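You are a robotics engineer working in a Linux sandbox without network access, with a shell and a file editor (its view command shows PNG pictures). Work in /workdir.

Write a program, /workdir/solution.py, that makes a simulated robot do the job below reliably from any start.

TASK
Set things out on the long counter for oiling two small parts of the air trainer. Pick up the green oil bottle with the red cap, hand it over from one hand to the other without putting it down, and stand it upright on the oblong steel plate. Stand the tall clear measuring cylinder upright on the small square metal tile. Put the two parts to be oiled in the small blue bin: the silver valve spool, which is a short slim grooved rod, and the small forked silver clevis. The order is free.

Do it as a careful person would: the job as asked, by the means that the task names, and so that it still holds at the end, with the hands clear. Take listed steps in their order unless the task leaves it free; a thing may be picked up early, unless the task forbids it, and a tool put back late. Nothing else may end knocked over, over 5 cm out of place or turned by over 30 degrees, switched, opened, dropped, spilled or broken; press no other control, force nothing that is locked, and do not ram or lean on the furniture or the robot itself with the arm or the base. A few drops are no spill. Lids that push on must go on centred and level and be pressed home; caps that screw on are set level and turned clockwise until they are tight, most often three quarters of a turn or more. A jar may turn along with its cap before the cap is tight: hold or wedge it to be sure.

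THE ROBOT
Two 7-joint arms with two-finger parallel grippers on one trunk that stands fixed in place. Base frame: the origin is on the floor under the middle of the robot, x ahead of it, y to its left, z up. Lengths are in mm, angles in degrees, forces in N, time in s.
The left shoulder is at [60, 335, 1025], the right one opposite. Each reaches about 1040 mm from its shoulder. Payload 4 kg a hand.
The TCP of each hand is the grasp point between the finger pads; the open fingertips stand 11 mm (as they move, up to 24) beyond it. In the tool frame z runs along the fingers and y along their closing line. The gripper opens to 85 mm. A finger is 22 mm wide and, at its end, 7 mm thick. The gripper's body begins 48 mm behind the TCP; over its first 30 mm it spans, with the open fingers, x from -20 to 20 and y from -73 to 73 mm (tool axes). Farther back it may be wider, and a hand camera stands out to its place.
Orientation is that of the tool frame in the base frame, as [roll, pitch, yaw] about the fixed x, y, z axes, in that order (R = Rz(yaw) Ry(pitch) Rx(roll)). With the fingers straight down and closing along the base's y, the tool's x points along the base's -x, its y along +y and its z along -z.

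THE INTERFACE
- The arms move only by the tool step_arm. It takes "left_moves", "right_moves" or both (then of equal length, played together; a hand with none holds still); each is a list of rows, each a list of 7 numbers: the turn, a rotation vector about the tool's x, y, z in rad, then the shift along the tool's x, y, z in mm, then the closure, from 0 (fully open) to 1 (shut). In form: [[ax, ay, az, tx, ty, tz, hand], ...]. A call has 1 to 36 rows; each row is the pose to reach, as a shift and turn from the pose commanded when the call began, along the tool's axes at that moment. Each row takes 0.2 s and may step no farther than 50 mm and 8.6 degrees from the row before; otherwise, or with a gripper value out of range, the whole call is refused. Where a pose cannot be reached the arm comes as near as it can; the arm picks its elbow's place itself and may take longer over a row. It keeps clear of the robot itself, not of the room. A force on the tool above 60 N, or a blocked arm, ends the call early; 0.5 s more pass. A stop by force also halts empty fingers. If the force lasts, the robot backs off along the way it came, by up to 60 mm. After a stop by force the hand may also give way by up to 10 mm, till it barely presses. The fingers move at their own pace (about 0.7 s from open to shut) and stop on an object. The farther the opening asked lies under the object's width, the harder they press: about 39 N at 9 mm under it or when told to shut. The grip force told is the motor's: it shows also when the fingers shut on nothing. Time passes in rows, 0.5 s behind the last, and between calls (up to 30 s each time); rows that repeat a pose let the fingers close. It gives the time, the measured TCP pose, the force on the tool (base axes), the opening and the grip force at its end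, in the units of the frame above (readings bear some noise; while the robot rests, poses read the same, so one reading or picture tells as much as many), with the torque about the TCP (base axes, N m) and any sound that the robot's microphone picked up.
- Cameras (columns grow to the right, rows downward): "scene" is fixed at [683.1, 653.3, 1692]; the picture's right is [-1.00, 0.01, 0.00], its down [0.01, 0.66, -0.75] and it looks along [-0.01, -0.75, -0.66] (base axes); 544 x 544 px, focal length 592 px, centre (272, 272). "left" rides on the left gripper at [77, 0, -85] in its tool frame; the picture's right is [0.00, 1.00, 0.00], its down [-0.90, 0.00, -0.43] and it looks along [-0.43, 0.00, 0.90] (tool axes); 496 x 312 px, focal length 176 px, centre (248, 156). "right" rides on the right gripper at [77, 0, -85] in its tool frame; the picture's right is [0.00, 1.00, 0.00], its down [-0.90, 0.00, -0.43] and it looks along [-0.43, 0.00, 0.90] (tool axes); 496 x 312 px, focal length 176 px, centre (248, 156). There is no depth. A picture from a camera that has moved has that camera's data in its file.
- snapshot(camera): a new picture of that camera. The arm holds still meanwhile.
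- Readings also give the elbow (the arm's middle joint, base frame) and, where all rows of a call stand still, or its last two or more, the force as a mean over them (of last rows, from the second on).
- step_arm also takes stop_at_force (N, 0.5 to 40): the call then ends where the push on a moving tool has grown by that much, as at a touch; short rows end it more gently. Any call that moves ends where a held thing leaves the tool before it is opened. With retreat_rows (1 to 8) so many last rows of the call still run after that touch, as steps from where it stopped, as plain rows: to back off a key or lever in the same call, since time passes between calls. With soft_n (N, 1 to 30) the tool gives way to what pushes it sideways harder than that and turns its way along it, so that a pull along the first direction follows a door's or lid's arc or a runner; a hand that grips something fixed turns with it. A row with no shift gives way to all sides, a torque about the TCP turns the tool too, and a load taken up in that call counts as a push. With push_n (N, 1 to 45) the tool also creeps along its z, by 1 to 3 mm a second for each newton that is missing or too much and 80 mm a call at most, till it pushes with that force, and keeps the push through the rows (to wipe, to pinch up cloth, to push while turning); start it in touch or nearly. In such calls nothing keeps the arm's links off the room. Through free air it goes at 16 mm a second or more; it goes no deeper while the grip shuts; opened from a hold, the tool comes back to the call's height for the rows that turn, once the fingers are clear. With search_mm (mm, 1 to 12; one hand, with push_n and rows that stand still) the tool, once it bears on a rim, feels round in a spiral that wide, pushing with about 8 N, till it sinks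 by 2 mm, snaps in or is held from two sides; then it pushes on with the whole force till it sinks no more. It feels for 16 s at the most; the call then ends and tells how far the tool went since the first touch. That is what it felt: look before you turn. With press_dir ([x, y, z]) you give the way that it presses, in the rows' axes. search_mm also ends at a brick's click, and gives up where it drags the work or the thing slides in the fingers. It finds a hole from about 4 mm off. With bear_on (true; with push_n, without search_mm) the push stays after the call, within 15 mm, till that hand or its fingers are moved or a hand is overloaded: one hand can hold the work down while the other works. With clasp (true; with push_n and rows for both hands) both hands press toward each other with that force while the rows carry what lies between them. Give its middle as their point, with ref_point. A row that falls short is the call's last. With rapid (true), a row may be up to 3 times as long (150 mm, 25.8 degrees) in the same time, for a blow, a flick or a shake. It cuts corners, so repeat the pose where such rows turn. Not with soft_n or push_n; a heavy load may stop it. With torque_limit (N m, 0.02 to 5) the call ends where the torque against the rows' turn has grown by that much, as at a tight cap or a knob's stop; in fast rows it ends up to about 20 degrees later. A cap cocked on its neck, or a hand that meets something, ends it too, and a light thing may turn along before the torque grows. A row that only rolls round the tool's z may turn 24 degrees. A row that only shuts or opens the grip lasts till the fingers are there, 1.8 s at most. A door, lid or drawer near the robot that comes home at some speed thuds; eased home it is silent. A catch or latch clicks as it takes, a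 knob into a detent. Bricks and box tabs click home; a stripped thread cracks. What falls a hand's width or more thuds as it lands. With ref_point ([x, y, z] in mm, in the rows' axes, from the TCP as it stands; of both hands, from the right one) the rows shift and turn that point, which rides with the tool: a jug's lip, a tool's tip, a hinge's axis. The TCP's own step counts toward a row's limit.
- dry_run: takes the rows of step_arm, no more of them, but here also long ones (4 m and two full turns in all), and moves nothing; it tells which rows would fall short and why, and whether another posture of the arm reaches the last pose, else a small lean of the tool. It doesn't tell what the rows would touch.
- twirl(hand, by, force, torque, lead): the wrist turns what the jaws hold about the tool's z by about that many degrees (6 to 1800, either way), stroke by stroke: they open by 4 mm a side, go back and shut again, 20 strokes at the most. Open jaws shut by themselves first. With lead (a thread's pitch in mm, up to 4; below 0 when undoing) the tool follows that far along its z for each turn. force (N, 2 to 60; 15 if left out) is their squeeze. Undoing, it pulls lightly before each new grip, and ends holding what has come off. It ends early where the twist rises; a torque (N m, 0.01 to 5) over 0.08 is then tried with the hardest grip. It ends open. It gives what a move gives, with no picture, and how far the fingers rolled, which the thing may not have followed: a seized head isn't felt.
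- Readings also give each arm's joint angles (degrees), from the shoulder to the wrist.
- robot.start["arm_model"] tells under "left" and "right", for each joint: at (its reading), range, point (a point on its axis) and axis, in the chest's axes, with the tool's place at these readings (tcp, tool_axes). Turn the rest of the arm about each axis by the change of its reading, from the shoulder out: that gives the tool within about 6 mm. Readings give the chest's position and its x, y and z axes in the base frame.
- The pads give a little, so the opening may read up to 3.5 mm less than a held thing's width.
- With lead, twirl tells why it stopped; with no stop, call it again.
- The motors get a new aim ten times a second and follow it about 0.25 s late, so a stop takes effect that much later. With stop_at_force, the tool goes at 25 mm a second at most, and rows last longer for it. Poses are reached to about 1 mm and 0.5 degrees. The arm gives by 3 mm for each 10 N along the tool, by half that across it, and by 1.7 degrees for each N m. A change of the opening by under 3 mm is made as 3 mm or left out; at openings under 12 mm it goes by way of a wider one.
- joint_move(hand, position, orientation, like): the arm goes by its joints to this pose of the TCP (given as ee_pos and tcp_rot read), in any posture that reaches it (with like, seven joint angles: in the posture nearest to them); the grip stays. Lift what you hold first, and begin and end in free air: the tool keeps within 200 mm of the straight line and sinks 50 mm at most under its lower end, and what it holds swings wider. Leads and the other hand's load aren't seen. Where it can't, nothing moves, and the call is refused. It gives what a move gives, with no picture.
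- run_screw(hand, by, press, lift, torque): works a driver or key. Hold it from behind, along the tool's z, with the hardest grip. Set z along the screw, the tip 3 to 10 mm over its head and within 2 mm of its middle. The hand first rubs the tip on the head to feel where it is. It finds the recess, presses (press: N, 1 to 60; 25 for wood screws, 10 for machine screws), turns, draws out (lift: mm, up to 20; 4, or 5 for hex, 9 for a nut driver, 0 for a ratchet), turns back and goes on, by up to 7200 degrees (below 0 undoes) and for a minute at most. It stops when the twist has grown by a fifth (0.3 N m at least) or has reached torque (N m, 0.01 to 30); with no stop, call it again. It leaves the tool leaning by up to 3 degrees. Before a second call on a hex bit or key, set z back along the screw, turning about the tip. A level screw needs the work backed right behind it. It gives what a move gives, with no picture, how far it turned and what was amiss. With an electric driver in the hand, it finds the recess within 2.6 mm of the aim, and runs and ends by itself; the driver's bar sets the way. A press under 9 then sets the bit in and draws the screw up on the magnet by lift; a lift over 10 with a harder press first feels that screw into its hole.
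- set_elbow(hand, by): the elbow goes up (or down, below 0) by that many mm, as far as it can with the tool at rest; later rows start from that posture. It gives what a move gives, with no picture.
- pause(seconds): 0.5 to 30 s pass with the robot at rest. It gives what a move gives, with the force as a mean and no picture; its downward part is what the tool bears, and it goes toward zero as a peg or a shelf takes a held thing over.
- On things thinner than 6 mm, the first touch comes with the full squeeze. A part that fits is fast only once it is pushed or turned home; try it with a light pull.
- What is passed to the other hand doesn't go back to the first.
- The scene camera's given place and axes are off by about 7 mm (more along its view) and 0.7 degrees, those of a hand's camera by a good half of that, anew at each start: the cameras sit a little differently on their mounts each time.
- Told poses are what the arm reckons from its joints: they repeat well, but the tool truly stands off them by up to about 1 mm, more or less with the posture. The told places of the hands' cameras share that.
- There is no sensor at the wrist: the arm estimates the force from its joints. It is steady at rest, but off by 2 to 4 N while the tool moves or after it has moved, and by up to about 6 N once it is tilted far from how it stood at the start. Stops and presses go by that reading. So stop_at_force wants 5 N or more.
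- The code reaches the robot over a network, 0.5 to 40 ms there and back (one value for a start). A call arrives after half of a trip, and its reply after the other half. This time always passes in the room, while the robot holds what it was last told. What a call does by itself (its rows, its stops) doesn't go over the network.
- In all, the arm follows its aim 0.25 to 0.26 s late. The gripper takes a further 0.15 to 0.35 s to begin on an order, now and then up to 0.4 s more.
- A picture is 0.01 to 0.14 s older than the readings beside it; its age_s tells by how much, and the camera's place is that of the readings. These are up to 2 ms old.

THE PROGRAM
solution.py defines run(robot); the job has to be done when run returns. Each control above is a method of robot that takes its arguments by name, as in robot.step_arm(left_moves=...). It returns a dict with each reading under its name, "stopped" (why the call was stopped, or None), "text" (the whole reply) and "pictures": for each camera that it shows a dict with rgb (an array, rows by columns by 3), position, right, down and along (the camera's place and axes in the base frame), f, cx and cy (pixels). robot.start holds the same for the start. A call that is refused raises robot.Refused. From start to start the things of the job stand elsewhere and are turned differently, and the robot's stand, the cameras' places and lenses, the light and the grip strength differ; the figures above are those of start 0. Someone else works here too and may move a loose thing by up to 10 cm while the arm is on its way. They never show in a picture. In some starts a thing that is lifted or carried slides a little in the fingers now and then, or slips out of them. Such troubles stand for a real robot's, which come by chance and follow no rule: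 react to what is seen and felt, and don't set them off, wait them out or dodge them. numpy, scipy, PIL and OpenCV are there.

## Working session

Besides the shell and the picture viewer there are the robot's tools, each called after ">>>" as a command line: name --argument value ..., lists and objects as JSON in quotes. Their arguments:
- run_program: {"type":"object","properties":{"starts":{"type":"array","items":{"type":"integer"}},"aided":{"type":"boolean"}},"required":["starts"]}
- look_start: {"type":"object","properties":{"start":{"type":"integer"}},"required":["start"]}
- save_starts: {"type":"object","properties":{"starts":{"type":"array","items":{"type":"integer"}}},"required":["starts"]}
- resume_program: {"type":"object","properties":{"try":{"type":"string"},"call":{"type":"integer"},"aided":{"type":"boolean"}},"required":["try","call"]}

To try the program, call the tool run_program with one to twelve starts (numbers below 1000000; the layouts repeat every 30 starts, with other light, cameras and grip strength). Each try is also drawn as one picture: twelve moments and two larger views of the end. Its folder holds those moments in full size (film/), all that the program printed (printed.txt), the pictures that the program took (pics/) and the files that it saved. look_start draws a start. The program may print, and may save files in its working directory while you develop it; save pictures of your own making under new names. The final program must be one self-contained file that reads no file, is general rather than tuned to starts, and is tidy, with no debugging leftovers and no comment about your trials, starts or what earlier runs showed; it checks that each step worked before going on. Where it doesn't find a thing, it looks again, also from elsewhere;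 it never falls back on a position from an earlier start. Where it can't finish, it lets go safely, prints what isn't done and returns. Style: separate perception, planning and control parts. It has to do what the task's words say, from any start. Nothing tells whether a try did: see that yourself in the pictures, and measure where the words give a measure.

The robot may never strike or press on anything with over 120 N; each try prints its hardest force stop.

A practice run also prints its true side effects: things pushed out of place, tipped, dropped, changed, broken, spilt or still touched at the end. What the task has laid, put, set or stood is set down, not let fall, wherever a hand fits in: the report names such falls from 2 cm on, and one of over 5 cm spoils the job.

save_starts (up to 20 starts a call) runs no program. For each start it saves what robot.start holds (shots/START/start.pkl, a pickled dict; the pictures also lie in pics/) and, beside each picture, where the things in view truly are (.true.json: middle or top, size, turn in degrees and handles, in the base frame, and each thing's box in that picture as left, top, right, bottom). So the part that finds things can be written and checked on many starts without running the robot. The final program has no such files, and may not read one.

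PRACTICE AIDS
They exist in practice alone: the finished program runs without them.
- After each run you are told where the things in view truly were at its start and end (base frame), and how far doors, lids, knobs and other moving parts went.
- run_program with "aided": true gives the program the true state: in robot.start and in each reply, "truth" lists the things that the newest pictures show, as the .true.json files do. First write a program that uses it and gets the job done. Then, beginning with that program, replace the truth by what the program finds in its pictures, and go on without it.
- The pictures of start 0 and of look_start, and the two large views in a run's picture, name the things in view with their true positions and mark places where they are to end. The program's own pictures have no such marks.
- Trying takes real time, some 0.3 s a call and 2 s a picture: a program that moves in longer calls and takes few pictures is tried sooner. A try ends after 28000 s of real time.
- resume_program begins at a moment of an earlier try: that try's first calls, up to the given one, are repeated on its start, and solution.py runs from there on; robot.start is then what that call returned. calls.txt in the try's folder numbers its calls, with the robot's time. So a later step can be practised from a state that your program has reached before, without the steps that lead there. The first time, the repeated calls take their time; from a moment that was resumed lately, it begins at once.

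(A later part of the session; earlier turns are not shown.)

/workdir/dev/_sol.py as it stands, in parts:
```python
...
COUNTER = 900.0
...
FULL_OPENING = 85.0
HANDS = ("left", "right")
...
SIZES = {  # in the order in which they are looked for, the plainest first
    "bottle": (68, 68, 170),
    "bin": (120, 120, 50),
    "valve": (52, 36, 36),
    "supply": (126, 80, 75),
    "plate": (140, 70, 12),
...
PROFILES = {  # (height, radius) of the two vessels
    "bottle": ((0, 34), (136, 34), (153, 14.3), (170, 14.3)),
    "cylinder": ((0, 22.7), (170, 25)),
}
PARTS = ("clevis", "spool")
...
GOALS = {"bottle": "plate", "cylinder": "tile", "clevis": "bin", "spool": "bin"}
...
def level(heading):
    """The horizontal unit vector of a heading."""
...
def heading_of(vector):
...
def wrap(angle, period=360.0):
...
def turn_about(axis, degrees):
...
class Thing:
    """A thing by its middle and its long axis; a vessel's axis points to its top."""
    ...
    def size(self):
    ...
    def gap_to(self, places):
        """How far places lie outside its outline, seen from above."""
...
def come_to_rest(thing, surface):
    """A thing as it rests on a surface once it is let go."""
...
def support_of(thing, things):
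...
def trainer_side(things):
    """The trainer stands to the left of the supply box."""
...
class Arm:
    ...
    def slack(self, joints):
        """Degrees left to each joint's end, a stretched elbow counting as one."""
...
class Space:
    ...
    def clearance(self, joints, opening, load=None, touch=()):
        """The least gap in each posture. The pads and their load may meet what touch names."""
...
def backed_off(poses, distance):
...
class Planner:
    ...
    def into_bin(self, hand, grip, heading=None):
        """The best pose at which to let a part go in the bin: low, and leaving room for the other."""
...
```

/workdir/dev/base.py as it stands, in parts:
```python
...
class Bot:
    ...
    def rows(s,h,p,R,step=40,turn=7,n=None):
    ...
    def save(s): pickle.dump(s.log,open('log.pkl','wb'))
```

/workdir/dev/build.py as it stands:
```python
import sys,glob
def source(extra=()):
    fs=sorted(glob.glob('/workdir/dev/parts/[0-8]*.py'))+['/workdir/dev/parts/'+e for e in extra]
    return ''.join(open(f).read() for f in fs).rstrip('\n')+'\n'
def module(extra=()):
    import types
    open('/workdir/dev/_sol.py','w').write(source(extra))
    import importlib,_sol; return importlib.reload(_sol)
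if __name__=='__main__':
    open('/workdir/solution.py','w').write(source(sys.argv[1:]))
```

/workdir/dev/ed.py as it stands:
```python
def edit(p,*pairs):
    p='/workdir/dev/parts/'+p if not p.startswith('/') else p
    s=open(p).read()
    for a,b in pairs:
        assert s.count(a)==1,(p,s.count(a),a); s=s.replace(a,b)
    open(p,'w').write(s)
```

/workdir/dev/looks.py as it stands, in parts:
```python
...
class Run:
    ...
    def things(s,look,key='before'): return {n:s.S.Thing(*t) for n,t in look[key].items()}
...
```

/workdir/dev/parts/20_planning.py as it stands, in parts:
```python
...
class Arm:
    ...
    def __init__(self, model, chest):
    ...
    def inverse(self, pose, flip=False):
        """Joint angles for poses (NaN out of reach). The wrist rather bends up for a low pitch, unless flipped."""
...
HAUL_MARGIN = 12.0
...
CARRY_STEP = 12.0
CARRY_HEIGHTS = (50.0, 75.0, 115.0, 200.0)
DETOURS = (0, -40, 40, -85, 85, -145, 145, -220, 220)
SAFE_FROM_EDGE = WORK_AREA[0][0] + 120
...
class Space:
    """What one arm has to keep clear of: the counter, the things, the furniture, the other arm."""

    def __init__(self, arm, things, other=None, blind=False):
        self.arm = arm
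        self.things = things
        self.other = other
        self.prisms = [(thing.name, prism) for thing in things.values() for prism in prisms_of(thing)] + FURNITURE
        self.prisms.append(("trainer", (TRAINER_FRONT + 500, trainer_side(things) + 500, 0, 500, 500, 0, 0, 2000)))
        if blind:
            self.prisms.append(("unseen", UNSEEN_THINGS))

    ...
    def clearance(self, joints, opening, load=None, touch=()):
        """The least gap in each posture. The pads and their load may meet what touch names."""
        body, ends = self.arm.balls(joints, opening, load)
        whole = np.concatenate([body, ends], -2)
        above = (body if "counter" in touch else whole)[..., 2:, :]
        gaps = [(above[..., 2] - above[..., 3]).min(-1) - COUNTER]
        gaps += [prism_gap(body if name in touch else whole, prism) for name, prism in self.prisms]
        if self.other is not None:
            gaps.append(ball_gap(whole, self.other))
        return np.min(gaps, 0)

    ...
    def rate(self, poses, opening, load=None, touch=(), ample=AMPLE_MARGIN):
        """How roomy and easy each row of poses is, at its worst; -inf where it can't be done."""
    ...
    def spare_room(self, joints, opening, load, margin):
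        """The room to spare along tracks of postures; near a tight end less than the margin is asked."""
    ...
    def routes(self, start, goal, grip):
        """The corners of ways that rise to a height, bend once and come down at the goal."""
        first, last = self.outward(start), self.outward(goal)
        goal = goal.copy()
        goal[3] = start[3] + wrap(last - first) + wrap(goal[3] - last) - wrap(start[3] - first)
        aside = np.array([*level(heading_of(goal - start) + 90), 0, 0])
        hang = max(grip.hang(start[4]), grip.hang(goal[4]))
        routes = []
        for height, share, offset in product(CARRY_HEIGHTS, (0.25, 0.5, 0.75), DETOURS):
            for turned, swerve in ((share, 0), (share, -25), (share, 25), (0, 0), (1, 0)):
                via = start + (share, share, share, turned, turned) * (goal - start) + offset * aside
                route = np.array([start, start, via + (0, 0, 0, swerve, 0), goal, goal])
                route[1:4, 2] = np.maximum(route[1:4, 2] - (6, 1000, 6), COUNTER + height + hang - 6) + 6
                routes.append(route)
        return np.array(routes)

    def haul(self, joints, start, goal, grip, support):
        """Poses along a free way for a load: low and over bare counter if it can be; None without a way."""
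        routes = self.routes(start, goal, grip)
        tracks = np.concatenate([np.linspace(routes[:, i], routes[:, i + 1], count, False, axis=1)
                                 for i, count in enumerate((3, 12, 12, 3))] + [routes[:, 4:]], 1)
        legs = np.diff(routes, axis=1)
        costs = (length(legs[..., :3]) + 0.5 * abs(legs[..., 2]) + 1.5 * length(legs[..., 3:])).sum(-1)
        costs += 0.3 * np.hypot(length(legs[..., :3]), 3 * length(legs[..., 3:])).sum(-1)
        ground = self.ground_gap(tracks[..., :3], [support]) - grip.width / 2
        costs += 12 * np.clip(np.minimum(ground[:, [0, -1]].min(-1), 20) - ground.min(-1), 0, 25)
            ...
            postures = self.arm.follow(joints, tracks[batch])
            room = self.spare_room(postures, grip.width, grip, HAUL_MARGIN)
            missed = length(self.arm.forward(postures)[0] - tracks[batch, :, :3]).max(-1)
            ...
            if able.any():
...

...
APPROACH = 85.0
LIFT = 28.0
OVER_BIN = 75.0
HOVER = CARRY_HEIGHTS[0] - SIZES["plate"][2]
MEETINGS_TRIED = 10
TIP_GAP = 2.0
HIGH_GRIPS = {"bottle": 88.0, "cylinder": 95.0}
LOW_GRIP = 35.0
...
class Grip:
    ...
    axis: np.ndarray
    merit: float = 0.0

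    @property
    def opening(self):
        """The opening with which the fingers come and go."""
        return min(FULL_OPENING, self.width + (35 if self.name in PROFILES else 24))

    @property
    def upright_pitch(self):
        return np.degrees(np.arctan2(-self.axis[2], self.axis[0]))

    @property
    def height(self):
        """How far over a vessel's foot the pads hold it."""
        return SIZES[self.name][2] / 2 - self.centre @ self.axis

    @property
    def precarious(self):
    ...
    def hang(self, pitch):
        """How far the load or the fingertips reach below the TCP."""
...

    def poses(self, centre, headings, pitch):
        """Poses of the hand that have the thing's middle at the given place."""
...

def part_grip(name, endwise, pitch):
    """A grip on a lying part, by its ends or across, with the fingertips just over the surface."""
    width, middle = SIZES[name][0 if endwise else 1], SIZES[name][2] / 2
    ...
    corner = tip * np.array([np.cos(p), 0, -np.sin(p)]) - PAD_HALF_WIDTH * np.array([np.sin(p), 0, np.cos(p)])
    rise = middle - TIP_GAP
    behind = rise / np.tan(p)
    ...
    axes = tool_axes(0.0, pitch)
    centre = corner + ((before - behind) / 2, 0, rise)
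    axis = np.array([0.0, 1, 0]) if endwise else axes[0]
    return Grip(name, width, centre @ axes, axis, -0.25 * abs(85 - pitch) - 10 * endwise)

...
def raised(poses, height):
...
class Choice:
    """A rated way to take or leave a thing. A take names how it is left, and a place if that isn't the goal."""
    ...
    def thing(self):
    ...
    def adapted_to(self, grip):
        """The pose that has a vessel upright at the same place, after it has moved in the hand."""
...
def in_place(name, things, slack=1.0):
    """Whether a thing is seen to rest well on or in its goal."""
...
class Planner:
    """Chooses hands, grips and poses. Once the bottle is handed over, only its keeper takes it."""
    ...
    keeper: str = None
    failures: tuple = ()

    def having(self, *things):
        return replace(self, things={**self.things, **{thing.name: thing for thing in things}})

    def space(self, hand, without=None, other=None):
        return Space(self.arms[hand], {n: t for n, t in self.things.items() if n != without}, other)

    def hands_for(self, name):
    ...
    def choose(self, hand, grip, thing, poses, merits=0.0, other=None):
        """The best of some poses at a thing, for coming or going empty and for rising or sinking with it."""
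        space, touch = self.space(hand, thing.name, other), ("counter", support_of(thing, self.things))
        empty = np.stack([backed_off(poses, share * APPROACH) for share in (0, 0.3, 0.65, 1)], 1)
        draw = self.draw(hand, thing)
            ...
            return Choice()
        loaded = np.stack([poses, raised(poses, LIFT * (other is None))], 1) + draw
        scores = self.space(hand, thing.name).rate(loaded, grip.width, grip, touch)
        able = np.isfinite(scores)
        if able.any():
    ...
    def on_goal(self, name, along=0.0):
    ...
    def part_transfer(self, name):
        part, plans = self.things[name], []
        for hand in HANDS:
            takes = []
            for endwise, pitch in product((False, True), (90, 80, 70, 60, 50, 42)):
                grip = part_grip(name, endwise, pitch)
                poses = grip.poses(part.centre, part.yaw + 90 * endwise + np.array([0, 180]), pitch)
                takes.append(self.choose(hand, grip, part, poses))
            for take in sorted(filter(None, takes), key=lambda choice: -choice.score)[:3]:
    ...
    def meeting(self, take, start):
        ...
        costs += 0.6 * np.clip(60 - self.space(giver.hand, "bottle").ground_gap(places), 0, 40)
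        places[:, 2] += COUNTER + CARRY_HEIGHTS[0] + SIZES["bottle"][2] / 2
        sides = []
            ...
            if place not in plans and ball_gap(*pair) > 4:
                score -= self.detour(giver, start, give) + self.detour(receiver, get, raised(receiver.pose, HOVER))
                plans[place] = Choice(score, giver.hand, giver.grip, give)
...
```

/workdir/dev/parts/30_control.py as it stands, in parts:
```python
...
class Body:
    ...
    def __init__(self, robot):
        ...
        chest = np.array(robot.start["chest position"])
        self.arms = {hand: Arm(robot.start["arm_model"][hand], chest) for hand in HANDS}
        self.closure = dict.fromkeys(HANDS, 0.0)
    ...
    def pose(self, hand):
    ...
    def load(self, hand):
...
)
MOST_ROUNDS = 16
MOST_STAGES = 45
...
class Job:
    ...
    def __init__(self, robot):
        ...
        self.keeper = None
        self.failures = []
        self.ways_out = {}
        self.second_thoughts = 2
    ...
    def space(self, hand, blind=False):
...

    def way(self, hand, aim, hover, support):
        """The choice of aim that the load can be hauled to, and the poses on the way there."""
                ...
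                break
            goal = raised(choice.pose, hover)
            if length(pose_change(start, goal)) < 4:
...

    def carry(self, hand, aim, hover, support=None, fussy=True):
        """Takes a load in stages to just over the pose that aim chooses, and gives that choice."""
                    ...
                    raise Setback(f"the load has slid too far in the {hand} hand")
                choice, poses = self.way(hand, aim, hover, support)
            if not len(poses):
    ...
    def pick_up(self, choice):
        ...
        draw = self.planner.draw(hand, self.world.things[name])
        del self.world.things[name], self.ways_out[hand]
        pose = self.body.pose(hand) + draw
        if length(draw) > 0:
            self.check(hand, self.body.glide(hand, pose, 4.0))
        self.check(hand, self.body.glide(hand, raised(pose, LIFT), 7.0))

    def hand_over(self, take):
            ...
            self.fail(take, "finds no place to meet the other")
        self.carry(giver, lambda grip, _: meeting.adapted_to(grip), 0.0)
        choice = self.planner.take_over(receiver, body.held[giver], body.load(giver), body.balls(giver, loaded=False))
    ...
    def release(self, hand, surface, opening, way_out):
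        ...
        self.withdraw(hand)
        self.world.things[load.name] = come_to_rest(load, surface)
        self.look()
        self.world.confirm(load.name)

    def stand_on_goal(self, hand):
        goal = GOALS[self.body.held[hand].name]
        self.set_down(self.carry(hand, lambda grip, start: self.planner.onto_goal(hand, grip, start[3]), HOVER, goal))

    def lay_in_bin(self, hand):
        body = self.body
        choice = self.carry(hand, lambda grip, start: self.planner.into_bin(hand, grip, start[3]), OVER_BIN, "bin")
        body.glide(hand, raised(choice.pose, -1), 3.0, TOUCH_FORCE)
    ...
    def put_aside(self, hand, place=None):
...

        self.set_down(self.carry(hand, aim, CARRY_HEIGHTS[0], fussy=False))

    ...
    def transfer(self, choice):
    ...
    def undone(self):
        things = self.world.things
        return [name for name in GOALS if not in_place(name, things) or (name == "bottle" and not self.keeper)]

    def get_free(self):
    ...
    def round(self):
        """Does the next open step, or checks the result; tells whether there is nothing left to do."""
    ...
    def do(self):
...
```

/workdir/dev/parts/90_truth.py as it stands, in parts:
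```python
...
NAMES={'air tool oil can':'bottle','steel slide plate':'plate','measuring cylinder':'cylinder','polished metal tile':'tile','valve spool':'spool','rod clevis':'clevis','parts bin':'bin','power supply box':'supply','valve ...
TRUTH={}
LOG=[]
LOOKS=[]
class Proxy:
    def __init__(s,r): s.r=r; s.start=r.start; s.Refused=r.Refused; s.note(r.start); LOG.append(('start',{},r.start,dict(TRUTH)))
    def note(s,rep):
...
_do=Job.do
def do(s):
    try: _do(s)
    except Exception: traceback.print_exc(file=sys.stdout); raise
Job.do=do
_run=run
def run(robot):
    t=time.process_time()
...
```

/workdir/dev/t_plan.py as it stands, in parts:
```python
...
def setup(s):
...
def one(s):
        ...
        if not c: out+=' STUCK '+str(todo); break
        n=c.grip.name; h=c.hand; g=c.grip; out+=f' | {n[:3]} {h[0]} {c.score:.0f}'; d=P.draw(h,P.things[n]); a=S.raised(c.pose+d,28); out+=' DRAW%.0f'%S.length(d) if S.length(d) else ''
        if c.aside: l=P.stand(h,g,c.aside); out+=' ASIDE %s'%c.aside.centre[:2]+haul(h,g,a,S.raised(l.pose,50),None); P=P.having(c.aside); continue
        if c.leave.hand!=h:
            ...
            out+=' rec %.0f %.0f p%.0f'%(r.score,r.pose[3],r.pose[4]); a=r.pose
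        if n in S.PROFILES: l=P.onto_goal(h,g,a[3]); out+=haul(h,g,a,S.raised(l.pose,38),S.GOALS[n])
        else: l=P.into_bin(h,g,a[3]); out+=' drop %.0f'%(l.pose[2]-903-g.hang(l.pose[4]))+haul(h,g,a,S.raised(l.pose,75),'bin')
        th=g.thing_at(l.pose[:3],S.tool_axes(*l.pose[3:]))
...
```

```bash
cd /workdir/dev; python3 - <<'E'
from ed import edit
edit('20_planning.py',
('''CARRY_HEIGHTS = (50.0, 75.0, 115.0, 200.0)
''',''),
('for height, share, offset in product(CARRY_HEIGHTS, (0.25, 0.5, 0.75), DETOURS):','for height, share, offset in product(grip.carry_heights, (0.25, 0.5, 0.75), DETOURS):'),
('''LIFT = 28.0
OVER_BIN = 75.0
HOVER = CARRY_HEIGHTS[0] - SIZES["plate"][2]
''','''OVER_BIN = 75.0
'''),
('''    merit: float = 0.0

    @property
    def opening(self):
        """The opening with which the fingers come and go."""
        return min(FULL_OPENING, self.width + (35 if self.name in PROFILES else 24))
''','''    merit: float = 0.0
    play: float = 35.0

    @property
    def opening(self):
        """The opening with which the fingers come and go."""
        return min(FULL_OPENING, self.width + self.play)

    @property
    def lift(self):
        return 14.0 if self.name in PARTS else 28.0

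    @property
    def carry_heights(self):
        """Heights over the counter for the load's underside; a part at least just clears the bin's rim."""
        return (61.0, 90.0, 130.0, 200.0) if self.name in PARTS else (50.0, 75.0, 115.0, 200.0)
'''),
('''    def poses(self, centre, headings, pitch):''','''    def hovering(self, pose):
        """The pose over a given one at which a carry ends."""
        return raised(pose, max(COUNTER + self.carry_heights[0] + self.hang(pose[4]) - pose[2], 0))

    def poses(self, centre, headings, pitch):'''),
('''def part_grip(name, endwise, pitch):
    """A grip on a lying part, by its ends or across, with the fingertips just over the surface."""''',
'''def part_grip(name, endwise, pitch, play, ahead):
    """A grip on a lying part, by its ends or across, with the fingertips just over the surface.

    The part's middle lies so far ahead of the middle of the pads.
    """'''),
('''    centre = corner + ((before - behind) / 2, 0, rise)
''','''    centre = corner + ((before - behind) / 2 + ahead * (0.5 if endwise else 1), 0, rise)
'''),
('''-0.25 * abs(85 - pitch) - 10 * endwise)''','''-0.25 * abs(85 - pitch) - 10 * endwise - 0.3 * abs(ahead), play)'''),
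('''        space, touch = self.space(hand, thing.name, other), ("counter", support_of(thing, self.things))
''','''        space, touch = self.space(hand, thing.name, other), {"counter", support_of(thing, self.things)} - {"bin"}
'''),
('''raised(poses, LIFT * (other is None))''','''raised(poses, grip.lift * (other is None))'''),
('''        scores = self.space(hand, thing.name).rate(loaded, grip.width, grip, touch)
''','''        scores = self.space(hand, thing.name).rate(loaded, grip.width, None if grip.name in PARTS else grip, touch)
'''),
('''        part, plans = self.things[name], []
        for hand in HANDS:
            takes = []
            for endwise, pitch in product((False, True), (90, 80, 70, 60, 50, 42)):
                grip = part_grip(name, endwise, pitch)
''','''        """One hand takes a part to the bin: with a roomy grip, or else with one for tight places."""
        return self.part_transfer_with(name, 24, (0,)) or self.part_transfer_with(name, 8, (0, -11, 11))

    def part_transfer_with(self, name, play, shifts):
        part, plans = self.things[name], []
        for hand in HANDS:
            takes = []
            for endwise, pitch, ahead in product((False, True), (90, 80, 70, 60, 50, 42), shifts):
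                grip = part_grip(name, endwise, pitch, play, ahead)
'''),
('''COUNTER + CARRY_HEIGHTS[0] + SIZES["bottle"][2] / 2''','''COUNTER + giver.grip.carry_heights[0] + SIZES["bottle"][2] / 2'''),
('''raised(receiver.pose, HOVER))''','''receiver.grip.hovering(receiver.pose))'''),
)
edit('30_control.py',
('def way(self, hand, aim, hover, support):','def way(self, hand, aim, support):'),
('goal = raised(choice.pose, hover)','goal = grip.hovering(choice.pose)'),
('def carry(self, hand, aim, hover, support=None, fussy=True):','def carry(self, hand, aim, support=None, fussy=True):'),
('self.way(hand, aim, hover, support)','self.way(hand, aim, support)'),
('raised(pose, LIFT), 7.0','raised(pose, choice.grip.lift), 7.0'),
('meeting.adapted_to(grip), 0.0)','meeting.adapted_to(grip))'),
('start[3]), HOVER, goal))','start[3]), goal))'),
('start[3]), OVER_BIN, "bin")','start[3]), "bin")'),
('self.carry(hand, aim, CARRY_HEIGHTS[0], fussy=False)','self.carry(hand, aim, fussy=False)'),
('''        self.failures = []
''','''        self.laid = set()
        self.failures = []
'''),
('''        del self.world.things[name], self.ways_out[hand]
''','''        del self.world.things[name], self.ways_out[hand]
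        self.laid.discard(name)
'''),
('''        self.world.things[load.name] = come_to_rest(load, surface)
''','''        self.world.things[load.name] = come_to_rest(load, surface)
        self.laid.add(load.name)
'''),
('''        things = self.world.things
        return [name for name in GOALS if not in_place(name, things) or (name == "bottle" and not self.keeper)]
''','''        """What doesn't rest at its goal, or hasn't come there as it should."""
        proper = self.laid if self.keeper else self.laid - {"bottle"}
        return [name for name in GOALS if name not in proper or not in_place(name, self.world.things)]
'''))
s=open('t_plan.py').read()
s=s.replace("S.raised(c.pose+d,28)","S.raised(c.pose+d,g.lift)").replace("S.raised(l.pose,50)","g.hovering(l.pose)").replace("S.raised(l.pose,38)","g.hovering(l.pose)").replace("S.raised(l.pose,75)","g.hovering(l.pose)")
open('t_plan.py','w').write(s)
E
cat > t_tight.py <<'E'
import t_plan,sys,numpy as np,time
S=t_plan.S
def one(s):
    arms,T=t_plan.setup(s); P=S.Planner(arms,T); P=P.having(P.on_goal('bottle'),P.on_goal('cylinder')); rng=np.random.default_rng(s); box=T['bin']; out=[]
    for name in S.PARTS:
        other='spool' if name=='clevis' else 'clevis'; L,w,h=S.SIZES[name]
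        Q=P if name=='clevis' else P.having(S.come_to_rest(P.transfer('clevis').leave.thing,903))
        for where in ('in','in','bin','bin','supply','any'):
            if where=='supply' and name=='clevis': continue
            for k in range(3000):
                host=T['supply'] if where=='supply' else box; a=S.level(host.yaw+rng.choice([rng.uniform(0,180),0,90])); c=host.centre+rng.uniform(-130,130,3); 
                if where=='any': c=np.array([rng.uniform(440,950),rng.uniform(-400,300),0])
                c[2]=(903 if where=='in' else 900)+h/2; pts=np.array([c+a*u*L/2+np.cross(a,S.UP)*v*w/2 for u in np.linspace(-1,1,7) for v in(-1,1)])
                g={n:t.gap_to(pts) for n,t in Q.things.items() if n!=name}
                if where=='in': ok=g.pop('bin').max()<-7.5
                else: ok=where=='any' or g[where].min()<rng.choice([2,15])
                if ok and min(x.min() for x in g.values())>0 and pts[:,0].min()>410 and (pts[:,0].max()<S.TRAINER_FRONT or pts[:,1].max()<S.trainer_side(T)): break
            else: continue
            R=Q.having(S.Thing(name,c,a)); t=time.time(); ch=R.transfer(name); ok=bool(ch)
            if ch:
                sp=R.space(ch.hand,name); g=ch.grip; ok=2 if sp.haul(sp.arm.inverse(ch.pose),S.raised(ch.pose,g.lift),g.hovering(ch.leave.pose),g,'bin') is None else 1
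            out.append((name,where,int(ok),s,((c-host.centre)@S.turn_about(S.UP,host.yaw))[:2].round(),round(S.wrap(S.heading_of(a)-host.yaw,180)),c[:2].round(),time.time()-t))
    return out
if __name__=='__main__':
    from multiprocessing import Pool
    with Pool(2) as p: D=sum(p.map(one,range(20),1),[])
    for key in sorted({d[:2] for d in D}):
        A=[d for d in D if d[:2]==key]; print(key,len(A),'ok',sum(d[2]==1 for d in A),'nohaul',sum(d[2]==2 for d in A),'t %.1f'%max(d[-1] for d in A),[(d[3],*map(int,d[4] if key[1]!='any' else d[6]),d[5]) for d in A if d[2]!=1][:9])
E
export OMP_NUM_THREADS=1 OPENBLAS_NUM_THREADS=1; time python3 t_tight.py
```

```text
('clevis', 'any') 20 ok 17 nohaul 2 t 1.9 [(6, 885, 220, -81), (7, 882, -118, 6), (11, 626, -271, 67)]
('clevis', 'bin') 40 ok 32 nohaul 0 t 0.8 [(1, -71, 77, 0), (2, 31, -81, 8), (4, 84, 30, -58), (11, 20, 73, 5), (12, 23, 76, 13), (13, 83, -17, 70), (15, 25, -88, -90), (16, -76, -68, -21)]
('clevis', 'in') 40 ok 6 nohaul 0 t 1.0 [(0, 22, -37, 0), (0, -5, -19, 0), (1, -14, -40, 0), (1, -23, -10, 0), (2, -11, 21, 20), (2, 6, 40, 0), (3, -2, -18, 0), (3, 6, -30, -23), (4, -11, 15, 0)]
('spool', 'any') 20 ok 13 nohaul 3 t 1.9 [(2, 837, 44, 0), (3, 820, -297, 10), (4, 930, 126, -90), (7, 850, 247, -90), (8, 853, -343, 4), (14, 898, -342, 0), (15, 929, 229, -90)]
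('spool', 'bin') 40 ok 30 nohaul 0 t 0.6 [(1, 104, 63, 0), (2, 71, -23, -90), (2, -52, -95, 29), (3, 31, -68, 0), (11, -75, -40, -90), (13, 33, 69, 0), (14, -48, 70, 0), (15, 76, -28, -90), (15, -68, -38, -90)]
('spool', 'in') 40 ok 0 nohaul 0 t 0.3 [(0, -42, -8, -90), (0, 2, 28, 0), (1, -35, 13, -90), (1, 5, -23, -6), (2, 15, 10, -22), (2, 32, 5, -90), (3, 12, 39, 0), (3, -14, 37, 0), (4, 12, 34, 0)]
('spool', 'supply') 20 ok 4 nohaul 0 t 0.6 [(0, -42, -79, -90), (1, 8, -75, 62), (2, 103, -43, 1), (3, -65, 79, -35), (4, -77, -12, -90), (6, -56, -89, -90), (8, 98, -42, 0), (9, 14, -50, 0), (10, 107, 12, -19)]
real	0m52.739s
user	1m38.281s
sys	0m1.019s
```

```bash
cd /workdir/dev; python3 - <<'E'
from ed import edit
edit('20_planning.py',
('''def part_grip(name, endwise, pitch, play, ahead):
    """A grip on a lying part, by its ends or across, with the fingertips just over the surface.

    The part's middle lies so far ahead of the middle of the pads.
    """''','''def part_grip(name, endwise, pitch, play, ahead, tip_gap):
    """A grip on a lying part, by its ends or across, with the fingertips just over the surface.

    The part's middle lies so far ahead of the middle of the pads.
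    """'''),
('rise = middle - TIP_GAP','rise = middle - tip_gap'),
('ahead * (0.5 if endwise else 1), 0, rise)','ahead * (1 if endwise else 2), 0, rise)'),
('- 0.3 * abs(ahead), play)','- abs(ahead) - 2 * tip_gap + 4, play)'),
('''TIP_GAP = 2.0
''','''PART_GRIPS = (  # play, shifts and the fingertips' gap: roomy ones first, then those for tight places
    (24, (0,), (2,)),
    (8, (0, -5, 5), (2,)),
    (6, (0, -4, 4, -8, 8), (2, 6)),
)
'''),
('''        """One hand takes a part to the bin: with a roomy grip, or else with one for tight places."""
        return self.part_transfer_with(name, 24, (0,)) or self.part_transfer_with(name, 8, (0, -11, 11))

    def part_transfer_with(self, name, play, shifts):
''','''        return next(filter(None, (self.part_transfer_with(name, *kind) for kind in PART_GRIPS)), Choice())

    def part_transfer_with(self, name, play, shifts, tip_gaps):
'''),
('for endwise, pitch, ahead in product((False, True), (90, 80, 70, 60, 50, 42), shifts):','for endwise, pitch, ahead, tip_gap in product((False, True), (90, 80, 70, 60, 50, 42), shifts, tip_gaps):'),
('pitch, play, ahead)\n','pitch, play, ahead, tip_gap)\n'),
)
E
cat > t_tight.py <<'E'
import t_plan,sys,numpy as np,time,pickle
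S=t_plan.S
def cases(s):
    arms,T=t_plan.setup(s); P=S.Planner(arms,T); P=P.having(P.on_goal('bottle'),P.on_goal('cylinder')); rng=np.random.default_rng(s); box=T['bin']
    for name in S.PARTS:
        L,w,h=S.SIZES[name]
        Q=P if name=='clevis' else P.having(S.come_to_rest(P.transfer('clevis').leave.thing,903))
        for j in range(8):
            u=rng.uniform(); c0=T[name].centre*(1-u)+u*box.centre; roll=name=='spool' and rng.uniform()<.3
            for k in range(3000):
                a=S.level(T[name].yaw+rng.normal(0,25)); c=c0+rng.normal(0,12+k/20,3)+roll*rng.uniform(-200,100)*np.cross(S.UP,a)*(k<100)
                where='in' if box.gap_to(c)<0 else 'out'
                c[2]=(903 if where=='in' else 900)+h/2; pts=np.array([c+a*u*L/2+np.cross(a,S.UP)*v*w/2 for u in np.linspace(-1,1,7) for v in(-1,1)])
                g={n:t.gap_to(pts) for n,t in Q.things.items() if n!=name}
                ok=g.pop('bin').max()<-7.5 if where=='in' else True
                if ok and min(x.min() for x in g.values())>0 and pts[:,0].min()>410 and (pts[:,0].max()<S.TRAINER_FRONT or pts[:,1].max()<S.trainer_side(T)): break
            else: continue
            yield name,where,Q.having(S.Thing(name,c,a)),min(g,key=lambda n:g[n].min()),min(x.min() for x in g.values())
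def one(s):
    out=[]
    for j,(name,where,R,near,gap) in enumerate(cases(s)):
        t=time.time(); ch=R.transfer(name); ok=bool(ch); p=R.things[name]; host=R.things['bin' if where=='in' else near]
        if ch:
            sp=R.space(ch.hand,name); g=ch.grip; ok=2 if sp.haul(sp.arm.inverse(ch.pose),S.raised(ch.pose,g.lift),g.hovering(ch.leave.pose),g,'bin') is None else 1
        out.append((name,where,int(ok),f'{s}.{j} {near[:3]} g{gap:.0f} %d,%d a%d x%d'%(*((p.centre-host.centre)@S.turn_about(S.UP,host.yaw))[:2],S.wrap(p.yaw-host.yaw,180),p.centre[0]),ch.grip.play if ch else 0,time.time()-t))
    return out
if __name__=='__main__':
    from multiprocessing import Pool
    with Pool(2) as p: D=sum(p.map(one,range(20),1),[])
    for key in sorted({d[:2] for d in D}):
        A=[d for d in D if d[:2]==key]; print(key,len(A),'ok',[sum(d[2]==1 and d[4]==k for d in A) for k in(24,8,6)],'nohaul',[d[3] for d in A if d[2]==2],'t %.1f'%max(d[-1] for d in A),[d[3] for d in A if d[2]==0][:30 if key[1]=='out' else 5])
E
export OMP_NUM_THREADS=1 OPENBLAS_NUM_THREADS=1; time python3 t_tight.py
```

```text
('clevis', 'in') 49 ok [12, 10, 8] nohaul [] t 1.4 ['0.5 pla g326 4,-34 a-5 x485', '0.7 pla g317 13,-35 a-12 x495', '1.3 sup g93 23,21 a-46 x742', '1.4 til g117 38,-20 a-82 x701', '2.7 sup g207 -32,23 a-68 x631']
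('clevis', 'out') 111 ok [94, 10, 1] nohaul ['3.0 pla g109 -101,-156 a-33 x552', '4.3 bin g37 -123,-28 a-8 x734', '4.4 bin g55 -138,-33 a-54 x747', '8.2 til g64 107,-51 a56 x709', '8.4 til g69 97,-93 a13 x752'] t 2.5 ['8.3 bin g10 19,-91 a28 x628']
('spool', 'in') 21 ok [0, 4, 4] nohaul [] t 1.1 ['0.10 cle g10 -28,5 a67 x443', '1.11 cle g3 -15,2 a-3 x720', '1.14 cle g4 2,-3 a12 x715', '2.13 cle g1 -15,-42 a0 x693', '2.14 cle g3 5,5 a-37 x642']
('spool', 'out') 139 ok [97, 12, 11] nohaul ['4.8 sup g9 34,-72 a27 x783', '8.15 sup g6 34,-54 a0 x770', '10.12 sup g9 48,-81 a52 x792'] t 1.8 ['1.8 bin g7 -25,77 a3 x794', '1.9 bin g15 -56,89 a-10 x803', '1.10 bin g1 -29,77 a-15 x794', '2.12 bin g2 -19,-70 a1 x721', '3.12 sup g1 -2,-49 a0 x731', '6.8 bin g1 52,-77 a-14 x565', '11.8 bin g12 -103,18 a43 x756', '11.12 bin g4 -89,5 a59 x738', '14.10 sup g6 97,-14 a49 x700', '14.12 bin g6 9,86 a-22 x708', '14.13 sup g2 43,-55 a13 x667', '15.8 sup g1 38,52 a-8 x826', '15.11 bin g4 72,14 a88 x833', '15.14 sup g5 41,76 a49 x849', '16.9 bin g4 -87,-3 a62 x659', '16.15 sup g9 33,57 a-1 x832']
real	1m57.853s
user	3m47.108s
sys	0m2.375s
```

```bash
cd /workdir/dev; python3 - <<'E'
from ed import edit
edit('20_planning.py',
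('(61.0, 90.0, 130.0, 200.0)','(60.0, 89.0, 130.0, 200.0)'),
('room = self.spare_room(postures, grip.width, grip, HAUL_MARGIN)','room = self.spare_room(postures, grip.width, grip, 9.0 if grip.name in PARTS else HAUL_MARGIN)'))
E
cat > sketch.py <<'E'
import numpy as np,cv2
from PIL import Image
def sketch(S,things,c,label='',extra=None,k=.7,n=300):
    im=np.full((n,n,3),235,'u1'); px=lambda p:np.int32(np.stack([n/2-(p[...,1]-c[1])*k,n/2-(p[...,0]-c[0])*k],-1))
    ty=S.trainer_side(things); cv2.fillPoly(im,[px(np.array([[580,ty],[1500,ty],[1500,ty+500],[580,ty+500]]))],(190,190,190))
    col=dict(bin=(60,90,200),supply=(120,120,120),bottle=(0,150,0),cylinder=(0,190,190),spool=(220,0,0),clevis=(220,120,0))
    for nm,t in things.items():
        if t.standing: cv2.circle(im,tuple(map(int,px(t.centre))),int(t.size[0]/2*k),col[nm],2)
        else: a=S.level(t.yaw); b=np.cross(S.UP,a); cv2.polylines(im,[px(np.array([t.centre+u*a*t.size[0]/2+v*b*t.size[1]/2 for u,v in((1,1),(1,-1),(-1,-1),(-1,1))]))],True,col.get(nm,(0,0,0)),2)
    if extra is not None: cv2.polylines(im,[px(np.array(extra))],False,(200,0,200),1)
    cv2.putText(im,label,(3,12),0,.4,(0,0,0)); im[0]=0; im[:,0]=0; return im
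def sheet(ims,n=6):
    ims=ims+[ims[0]*0]*(-len(ims)%n); Image.fromarray(np.vstack([np.hstack(ims[i:i+n]) for i in range(0,len(ims),n)])).save('/workdir/dev/m0.png')
E
python3 - <<'E'
import t_tight,sketch
S=t_tight.S; ims=[]
want='1.8 1.9 1.10 2.12 3.12 6.8 11.8 11.12 14.10 14.12 14.13 15.8 15.11 15.14 16.9 16.15 8.3 4.8'.split()
for s in sorted({int(w.split('.')[0]) for w in want}):
    for j,(name,where,R,near,gap) in enumerate(t_tight.cases(s)):
        if f'{s}.{j}' in want: ims.append(sketch.sketch(S,R.things,R.things[name].centre,f'{s}.{j} %d %d'%tuple(R.things[name].centre[:2])))
sketch.sheet(ims)
E
```

```text
(no output)
```

View /workdir/dev/m0.png

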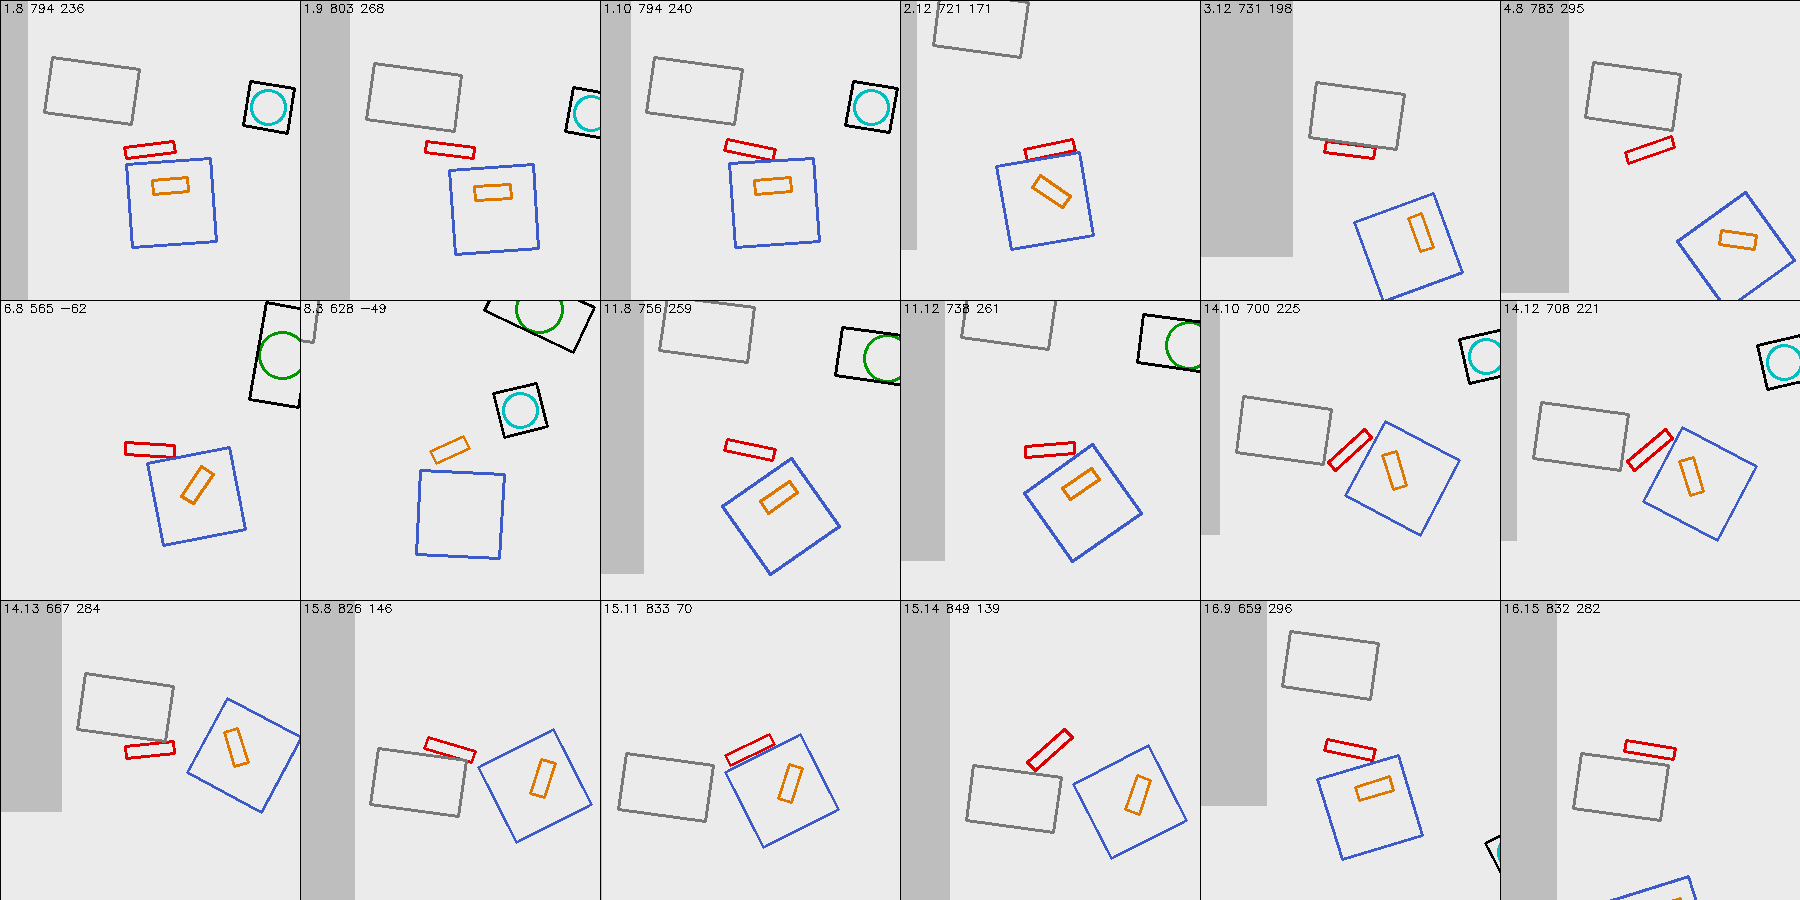

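```bash
cd /workdir/dev; cat > t_why.py <<'E'
import t_tight,sys,numpy as np
from itertools import product
S=t_tight.S; np.set_printoptions(precision=1,suppress=True)
want=sys.argv[1:]
for s in sorted({int(w.split('.')[0]) for w in want}):
    for j,(name,where,R,near,gap) in enumerate(t_tight.cases(s)):
        if f'{s}.{j}' not in want: continue
        part=R.things[name]; rows=[]
        for hand,endwise,pitch,ahead,tg,flip,dy in product(S.HANDS,(0,1),(90,80,70,60,50,42),(0,-4,4,-8,8,-11,11),(2,6),(0,180),(0,)):
            g=S.part_grip(name,endwise,pitch,6,ahead,tg); p=g.poses(part.centre,[part.yaw+90*endwise+flip+dy],pitch); sp=R.space(hand,name)
            e=np.stack([S.backed_off(p,k*85) for k in(0,.3,.65,1)],1)[0]; q=sp.arm.inverse(e)
            if sp.arm.slack(q).min()>5: rows.append((round(float(sp.clearance(q,g.opening,None,('counter',)).min()),1),hand[0],endwise,pitch,ahead,tg,round(p[0,3]),bool(R.into_bin(hand,g)) if sp.clearance(q,g.opening,None,('counter',)).min()>2.5 else None))
        print(s,j,sorted(rows,key=lambda r:-r[0])[:4])
E
python3 t_why.py 1.8 1.9 1.10 2.12 3.12 6.8 11.8 11.12 14.10 14.13 15.11 16.9 8.3
```

```text
1 8 [(1.5, 'l', 1, 70, -11, 6, 8, None), (-0.4, 'l', 1, 70, -8, 6, 8, None), (-1.4, 'l', 1, 70, -11, 2, 8, None), (-3.1, 'l', 1, 60, -11, 6, 8, None)]
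1 9 [(1.4, 'l', 1, 70, -8, 6, -6, None), (1.0, 'l', 1, 70, -11, 6, -6, None), (-0.4, 'l', 1, 70, -11, 2, -6, None), (-2.1, 'l', 1, 60, -11, 6, -6, None)]
1 10 [(-5.2, 'l', 1, 50, 11, 2, -11, None), (-5.8, 'l', 1, 50, 11, 6, -11, None), (-5.9, 'l', 1, 42, 11, 6, -11, None), (-6.0, 'l', 1, 70, 4, 6, -11, None)]
2 12 [(-2.2, 'l', 1, 80, -11, 6, 12, None), (-4.7, 'l', 1, 80, -8, 6, 12, None), (-5.7, 'l', 1, 50, 8, 6, 12, None), (-5.8, 'r', 1, 50, 8, 6, 12, None)]
3 12 [(-2.0, 'l', 1, 60, 11, 2, -8, None), (-2.2, 'l', 1, 60, 8, 2, -8, None), (-2.2, 'l', 1, 60, 11, 6, -8, None), (-2.3, 'l', 1, 60, 4, 6, -8, None)]
6 8 [(7.9, 'r', 0, 80, 11, 2, -94, True), (6.6, 'l', 0, 70, 11, 2, -94, True), (5.6, 'l', 0, 80, 11, 2, -94, True), (5.2, 'l', 0, 50, 11, 2, -94, True)]
8 3 [(4.9, 'r', 1, 90, -11, 6, 25, True), (4.5, 'r', 1, 90, -11, 2, 25, True), (2.3, 'r', 1, 90, -8, 6, 25, None), (1.9, 'r', 1, 90, -8, 2, 25, None)]
11 8 [(-1.1, 'l', 1, 80, -11, 6, -12, None), (-3.0, 'l', 1, 80, -8, 6, -12, None), (-5.0, 'l', 1, 80, -11, 2, -12, None), (-5.0, 'l', 1, 70, -11, 6, -12, None)]
11 12 [(-5.1, 'l', 1, 80, -11, 6, 4, None), (-5.9, 'l', 1, 50, 8, 6, 4, None), (-6.2, 'l', 1, 60, 4, 6, 4, None), (-6.2, 'l', 1, 50, -4, 6, 4, None)]
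14 10 [(-4.4, 'l', 0, 80, -4, 6, -48, None), (-4.8, 'l', 0, 80, -8, 6, -48, None), (-4.8, 'l', 1, 90, -11, 6, 222, None), (-4.8, 'l', 1, 90, 11, 6, 42, None)]
14 13 [(1.7, 'l', 1, 80, 0, 6, 6, None), (1.0, 'l', 1, 80, 4, 6, 6, None), (0.9, 'l', 1, 70, -8, 6, 6, None), (0.8, 'l', 1, 90, -8, 6, 186, None)]
15 11 [(-8.6, 'r', 1, 50, 11, 2, 26, None), (-8.6, 'r', 1, 42, 8, 6, 26, None), (-8.6, 'r', 1, 42, 11, 6, 26, None), (-8.7, 'r', 1, 60, 11, 2, 26, None)]
16 9 [(-0.1, 'l', 0, 90, 11, 6, -101, None), (-0.8, 'l', 0, 80, -11, 6, 79, None), (-1.3, 'l', 0, 90, -8, 6, 79, None), (-1.4, 'l', 0, 90, 8, 6, -101, None)]
```

```bash
cd /workdir/dev; python3 - <<'E'
from ed import edit
edit('20_planning.py',
('''PART_GRIPS = (  # play, shifts and the fingertips' gap: roomy ones first, then those for tight places
    (24, (0,), (2,)),
    (8, (0, -5, 5), (2,)),
    (6, (0, -4, 4, -8, 8), (2, 6)),
)
''','''PART_GRIPS = (  # the fingers' play, shifts, gaps and leeway: roomy grips first, then those for tight places
    (24, (0,), (2,), 0),
    (8, (0, -5, 5), (2,), 0),
    (6, (0, -4, 4, -8, 8, -11, 11), (2, 6), 8),
)
'''),
('''    def __init__(self, arm, things, other=None, blind=False):
        self.arm = arm
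        self.things = things
        self.other = other
''','''    def __init__(self, arm, things, other=None, blind=False, leeway=0.0):
        self.arm = arm
        self.things = things
        self.other = other
        self.leeway = leeway
'''),
('''        whole = np.concatenate([body, ends], -2)
''','''        body[..., 3] -= self.leeway
        whole = np.concatenate([body, ends], -2)
'''),
('''    failures: tuple = ()

''','''    failures: tuple = ()
    leeway: float = 0.0

'''),
('''        return Space(self.arms[hand], {n: t for n, t in self.things.items() if n != without}, other)
''','''        things = {name: thing for name, thing in self.things.items() if name != without}
        return Space(self.arms[hand], things, other, leeway=self.leeway)
'''),
('def part_transfer_with(self, name, play, shifts, tip_gaps):','def part_transfer_with(self, name, play, shifts, tip_gaps, leeway):'),
('takes.append(self.choose(hand, grip, part, poses))','takes.append(replace(self, leeway=leeway).choose(hand, grip, part, poses))'),
)
E
export OMP_NUM_THREADS=1 OPENBLAS_NUM_THREADS=1; time python3 t_tight.py
```

```text
('clevis', 'in') 49 ok [12, 10, 23] nohaul [] t 1.9 ['0.7 pla g317 13,-35 a-12 x495', '1.4 til g117 38,-20 a-82 x701', '7.3 til g152 -23,32 a22 x512', '14.3 sup g105 -34,-22 a-80 x619']
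('clevis', 'out') 111 ok [99, 10, 2] nohaul [] t 1.8 []
('spool', 'in') 21 ok [0, 4, 12] nohaul [] t 1.9 ['1.11 cle g3 -15,2 a-3 x720', '2.13 cle g1 -15,-42 a0 x693', '14.15 cle g6 -34,9 a-76 x633', '15.9 cle g4 20,7 a-55 x789', '16.10 cle g0 -42,0 a-88 x617']
('spool', 'out') 139 ok [100, 12, 22] nohaul [] t 1.8 ['1.10 bin g1 -29,77 a-15 x794', '15.8 sup g1 38,52 a-8 x826', '15.11 bin g4 72,14 a88 x833', '15.14 sup g5 41,76 a49 x849', '16.15 sup g9 33,57 a-1 x832']
real	1m50.901s
user	3m34.515s
sys	0m1.413s
```

```bash
cd /workdir/dev; python3 - <<'E'
from ed import edit
edit('30_control.py',('MOST_ROUNDS = 16','MOST_ROUNDS = 30'))
s=open('parts/90_truth.py').read()
s=s.replace("    def __init__(s,r): s.r=r; s.start=r.start;","    def __init__(s,r): s.r=r; s.start={**RESUME.get('start',{}),**r.start};").replace("LOG.append(('start',{},r.start,dict(TRUTH)))","LOG.append(('start',{},s.start,dict(TRUTH)))")
s=s.replace("TRUTH={}\n","TRUTH={}\nRESUME={}\n")
s=s.replace("def do(s):\n","def do(s):\n    if RESUME:\n        s.laid=set(RESUME['laid']); s.keeper=RESUME['keeper']; s.world.mounts={k:np.array(v) for k,v in RESUME['mounts'].items()}\n        s.world.things={n:Thing(n,np.array(c),np.array(a)) for n,(c,a) in RESUME['things'].items()}; s.body.closure={h:1-s.body.opening(h)/85 for h in HANDS}\n        exec(RESUME['code'],{**globals(),'s':s})\n")
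open('parts/90_truth.py','w').write(s)
E
cat > resume.py <<'E'
"""resume.py RUN CALL keeper laid,laid [code]: builds solution.py for resume_program"""
import sys,pickle,build,numpy as np
run,call,keeper,laid=sys.argv[1],int(sys.argv[2]),sys.argv[3],sys.argv[4].split(',')
L=pickle.load(open(f'/workdir/runs/{run}/log.pkl','rb')); lk=[l for l in pickle.load(open(f'/workdir/runs/{run}/looks.pkl','rb')) if l['call']-1<=call][-1]
def pl(x): return {k:pl(v) for k,v in x.items()} if isinstance(x,dict) else np.array(x).tolist()
R=dict(start=dict(arm_model=pl(L[0][2]['arm_model'])),keeper=None if keeper=='-' else keeper,laid=laid,mounts=pl(lk['mounts']),things={n:(pl(t[1]),pl(t[2])) for n,t in lk['after'].items()},code=sys.argv[5] if len(sys.argv)>5 else '')
open('/workdir/solution.py','w').write(build.source(['90_truth.py']).replace('RESUME={}',f'RESUME={R!r}'))
E
python3 resume.py 009_start6 427 left bottle,cylinder; sed -n '425,431p' /workdir/runs/009_start6/calls.txt | cut -c1-150
```

```text
425 586.1 s step_arm
426 587.6 s step_arm
427 590.3 s step_arm
428 590.3 s snapshot
429 590.4 s snapshot
430 590.4 s snapshot
431 594.8 s joint_move
```

>>> resume_program --try "009_start6" --call 427 --aided true

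```text
start 6: the program ran to its end; ended at 722 s after 97 calls; force stops 0; side effects: clevis was dropped, not set down; rod clevis was let fall 6 cm into its place; picture: runs/010_start6/film.png
truly, at the start (base frame, mm): air tool oil can middle [545.0, -572.0, 985.0], turned -22.0 degrees; steel slide plate middle [701.0, -252.0, 906.0], turned 170.0 degrees; measuring cylinder middle [475.0, -455.0, 985.0], turned 160.0 degrees; polished metal tile middle [867.0, -40.0, 904.0], turned -99.0 degrees; valve spool middle [780.0, 217.0, 983.0], turned -90.0 degrees; bin blue top [499.0, -129.0, 903.0], turned 101.0 degrees; rod clevis middle [468.0, -8.0, 910.0], turned -74.0 degrees; parts bin middle [499.0, -129.0, 925.0], turned 101.0 degrees
truly, at the end (base frame, mm): air tool oil can middle [699.0, -255.0, 997.0], turned -13.0 degrees; steel slide plate middle [701.0, -252.0, 906.0], turned 170.0 degrees; measuring cylinder middle [867.0, -40.0, 994.0], turned -177.0 degrees; polished metal tile middle [867.0, -40.0, 904.0], turned -99.0 degrees; valve spool middle [487.0, -133.0, 911.0], turned -78.0 degrees; bin blue top [508.0, -127.0, 903.0], turned 102.0 degrees; rod clevis middle [527.0, -127.0, 913.0], turned -124.0 degrees; counter reset button middle [703.0, 470.0, 1108.0], slid to -0.0 (shut 0.0, open 5.0); relay box stop button middle [703.0, 525.0, 1108.0], slid to -0.0 (shut 0.0, open 5.0); relay box start button middle [703.0, 580.0, 1108.0], slid to -0.0 (shut 0.0, open 5.0)
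truly, parts that move: air motor lever turns from -28 (shut) to 28 (open) degrees: 0 at the start, 0 to 0 on the way, 0 at the end; counter reset button slides from 0 (shut) to 5 (open) mm: -0 at the start, -0 to -0 on the way, -0 at the end; relay box stop button slides from 0 (shut) to 5 (open) mm: -0 at the start, -0 to -0 on the way, -0 at the end; relay box start button slides from 0 (shut) to 5 (open) mm: -0 at the start, -0 to -0 on the way, -0 at the end; fourth cupboard right door turns from 0 (shut) to 100 (open) degrees: 0 at the start, 0 to 0 on the way, 0 at the end
20 clevis r -18 
50 spool l 6 
calls 98 looks 16 cpu 30
```

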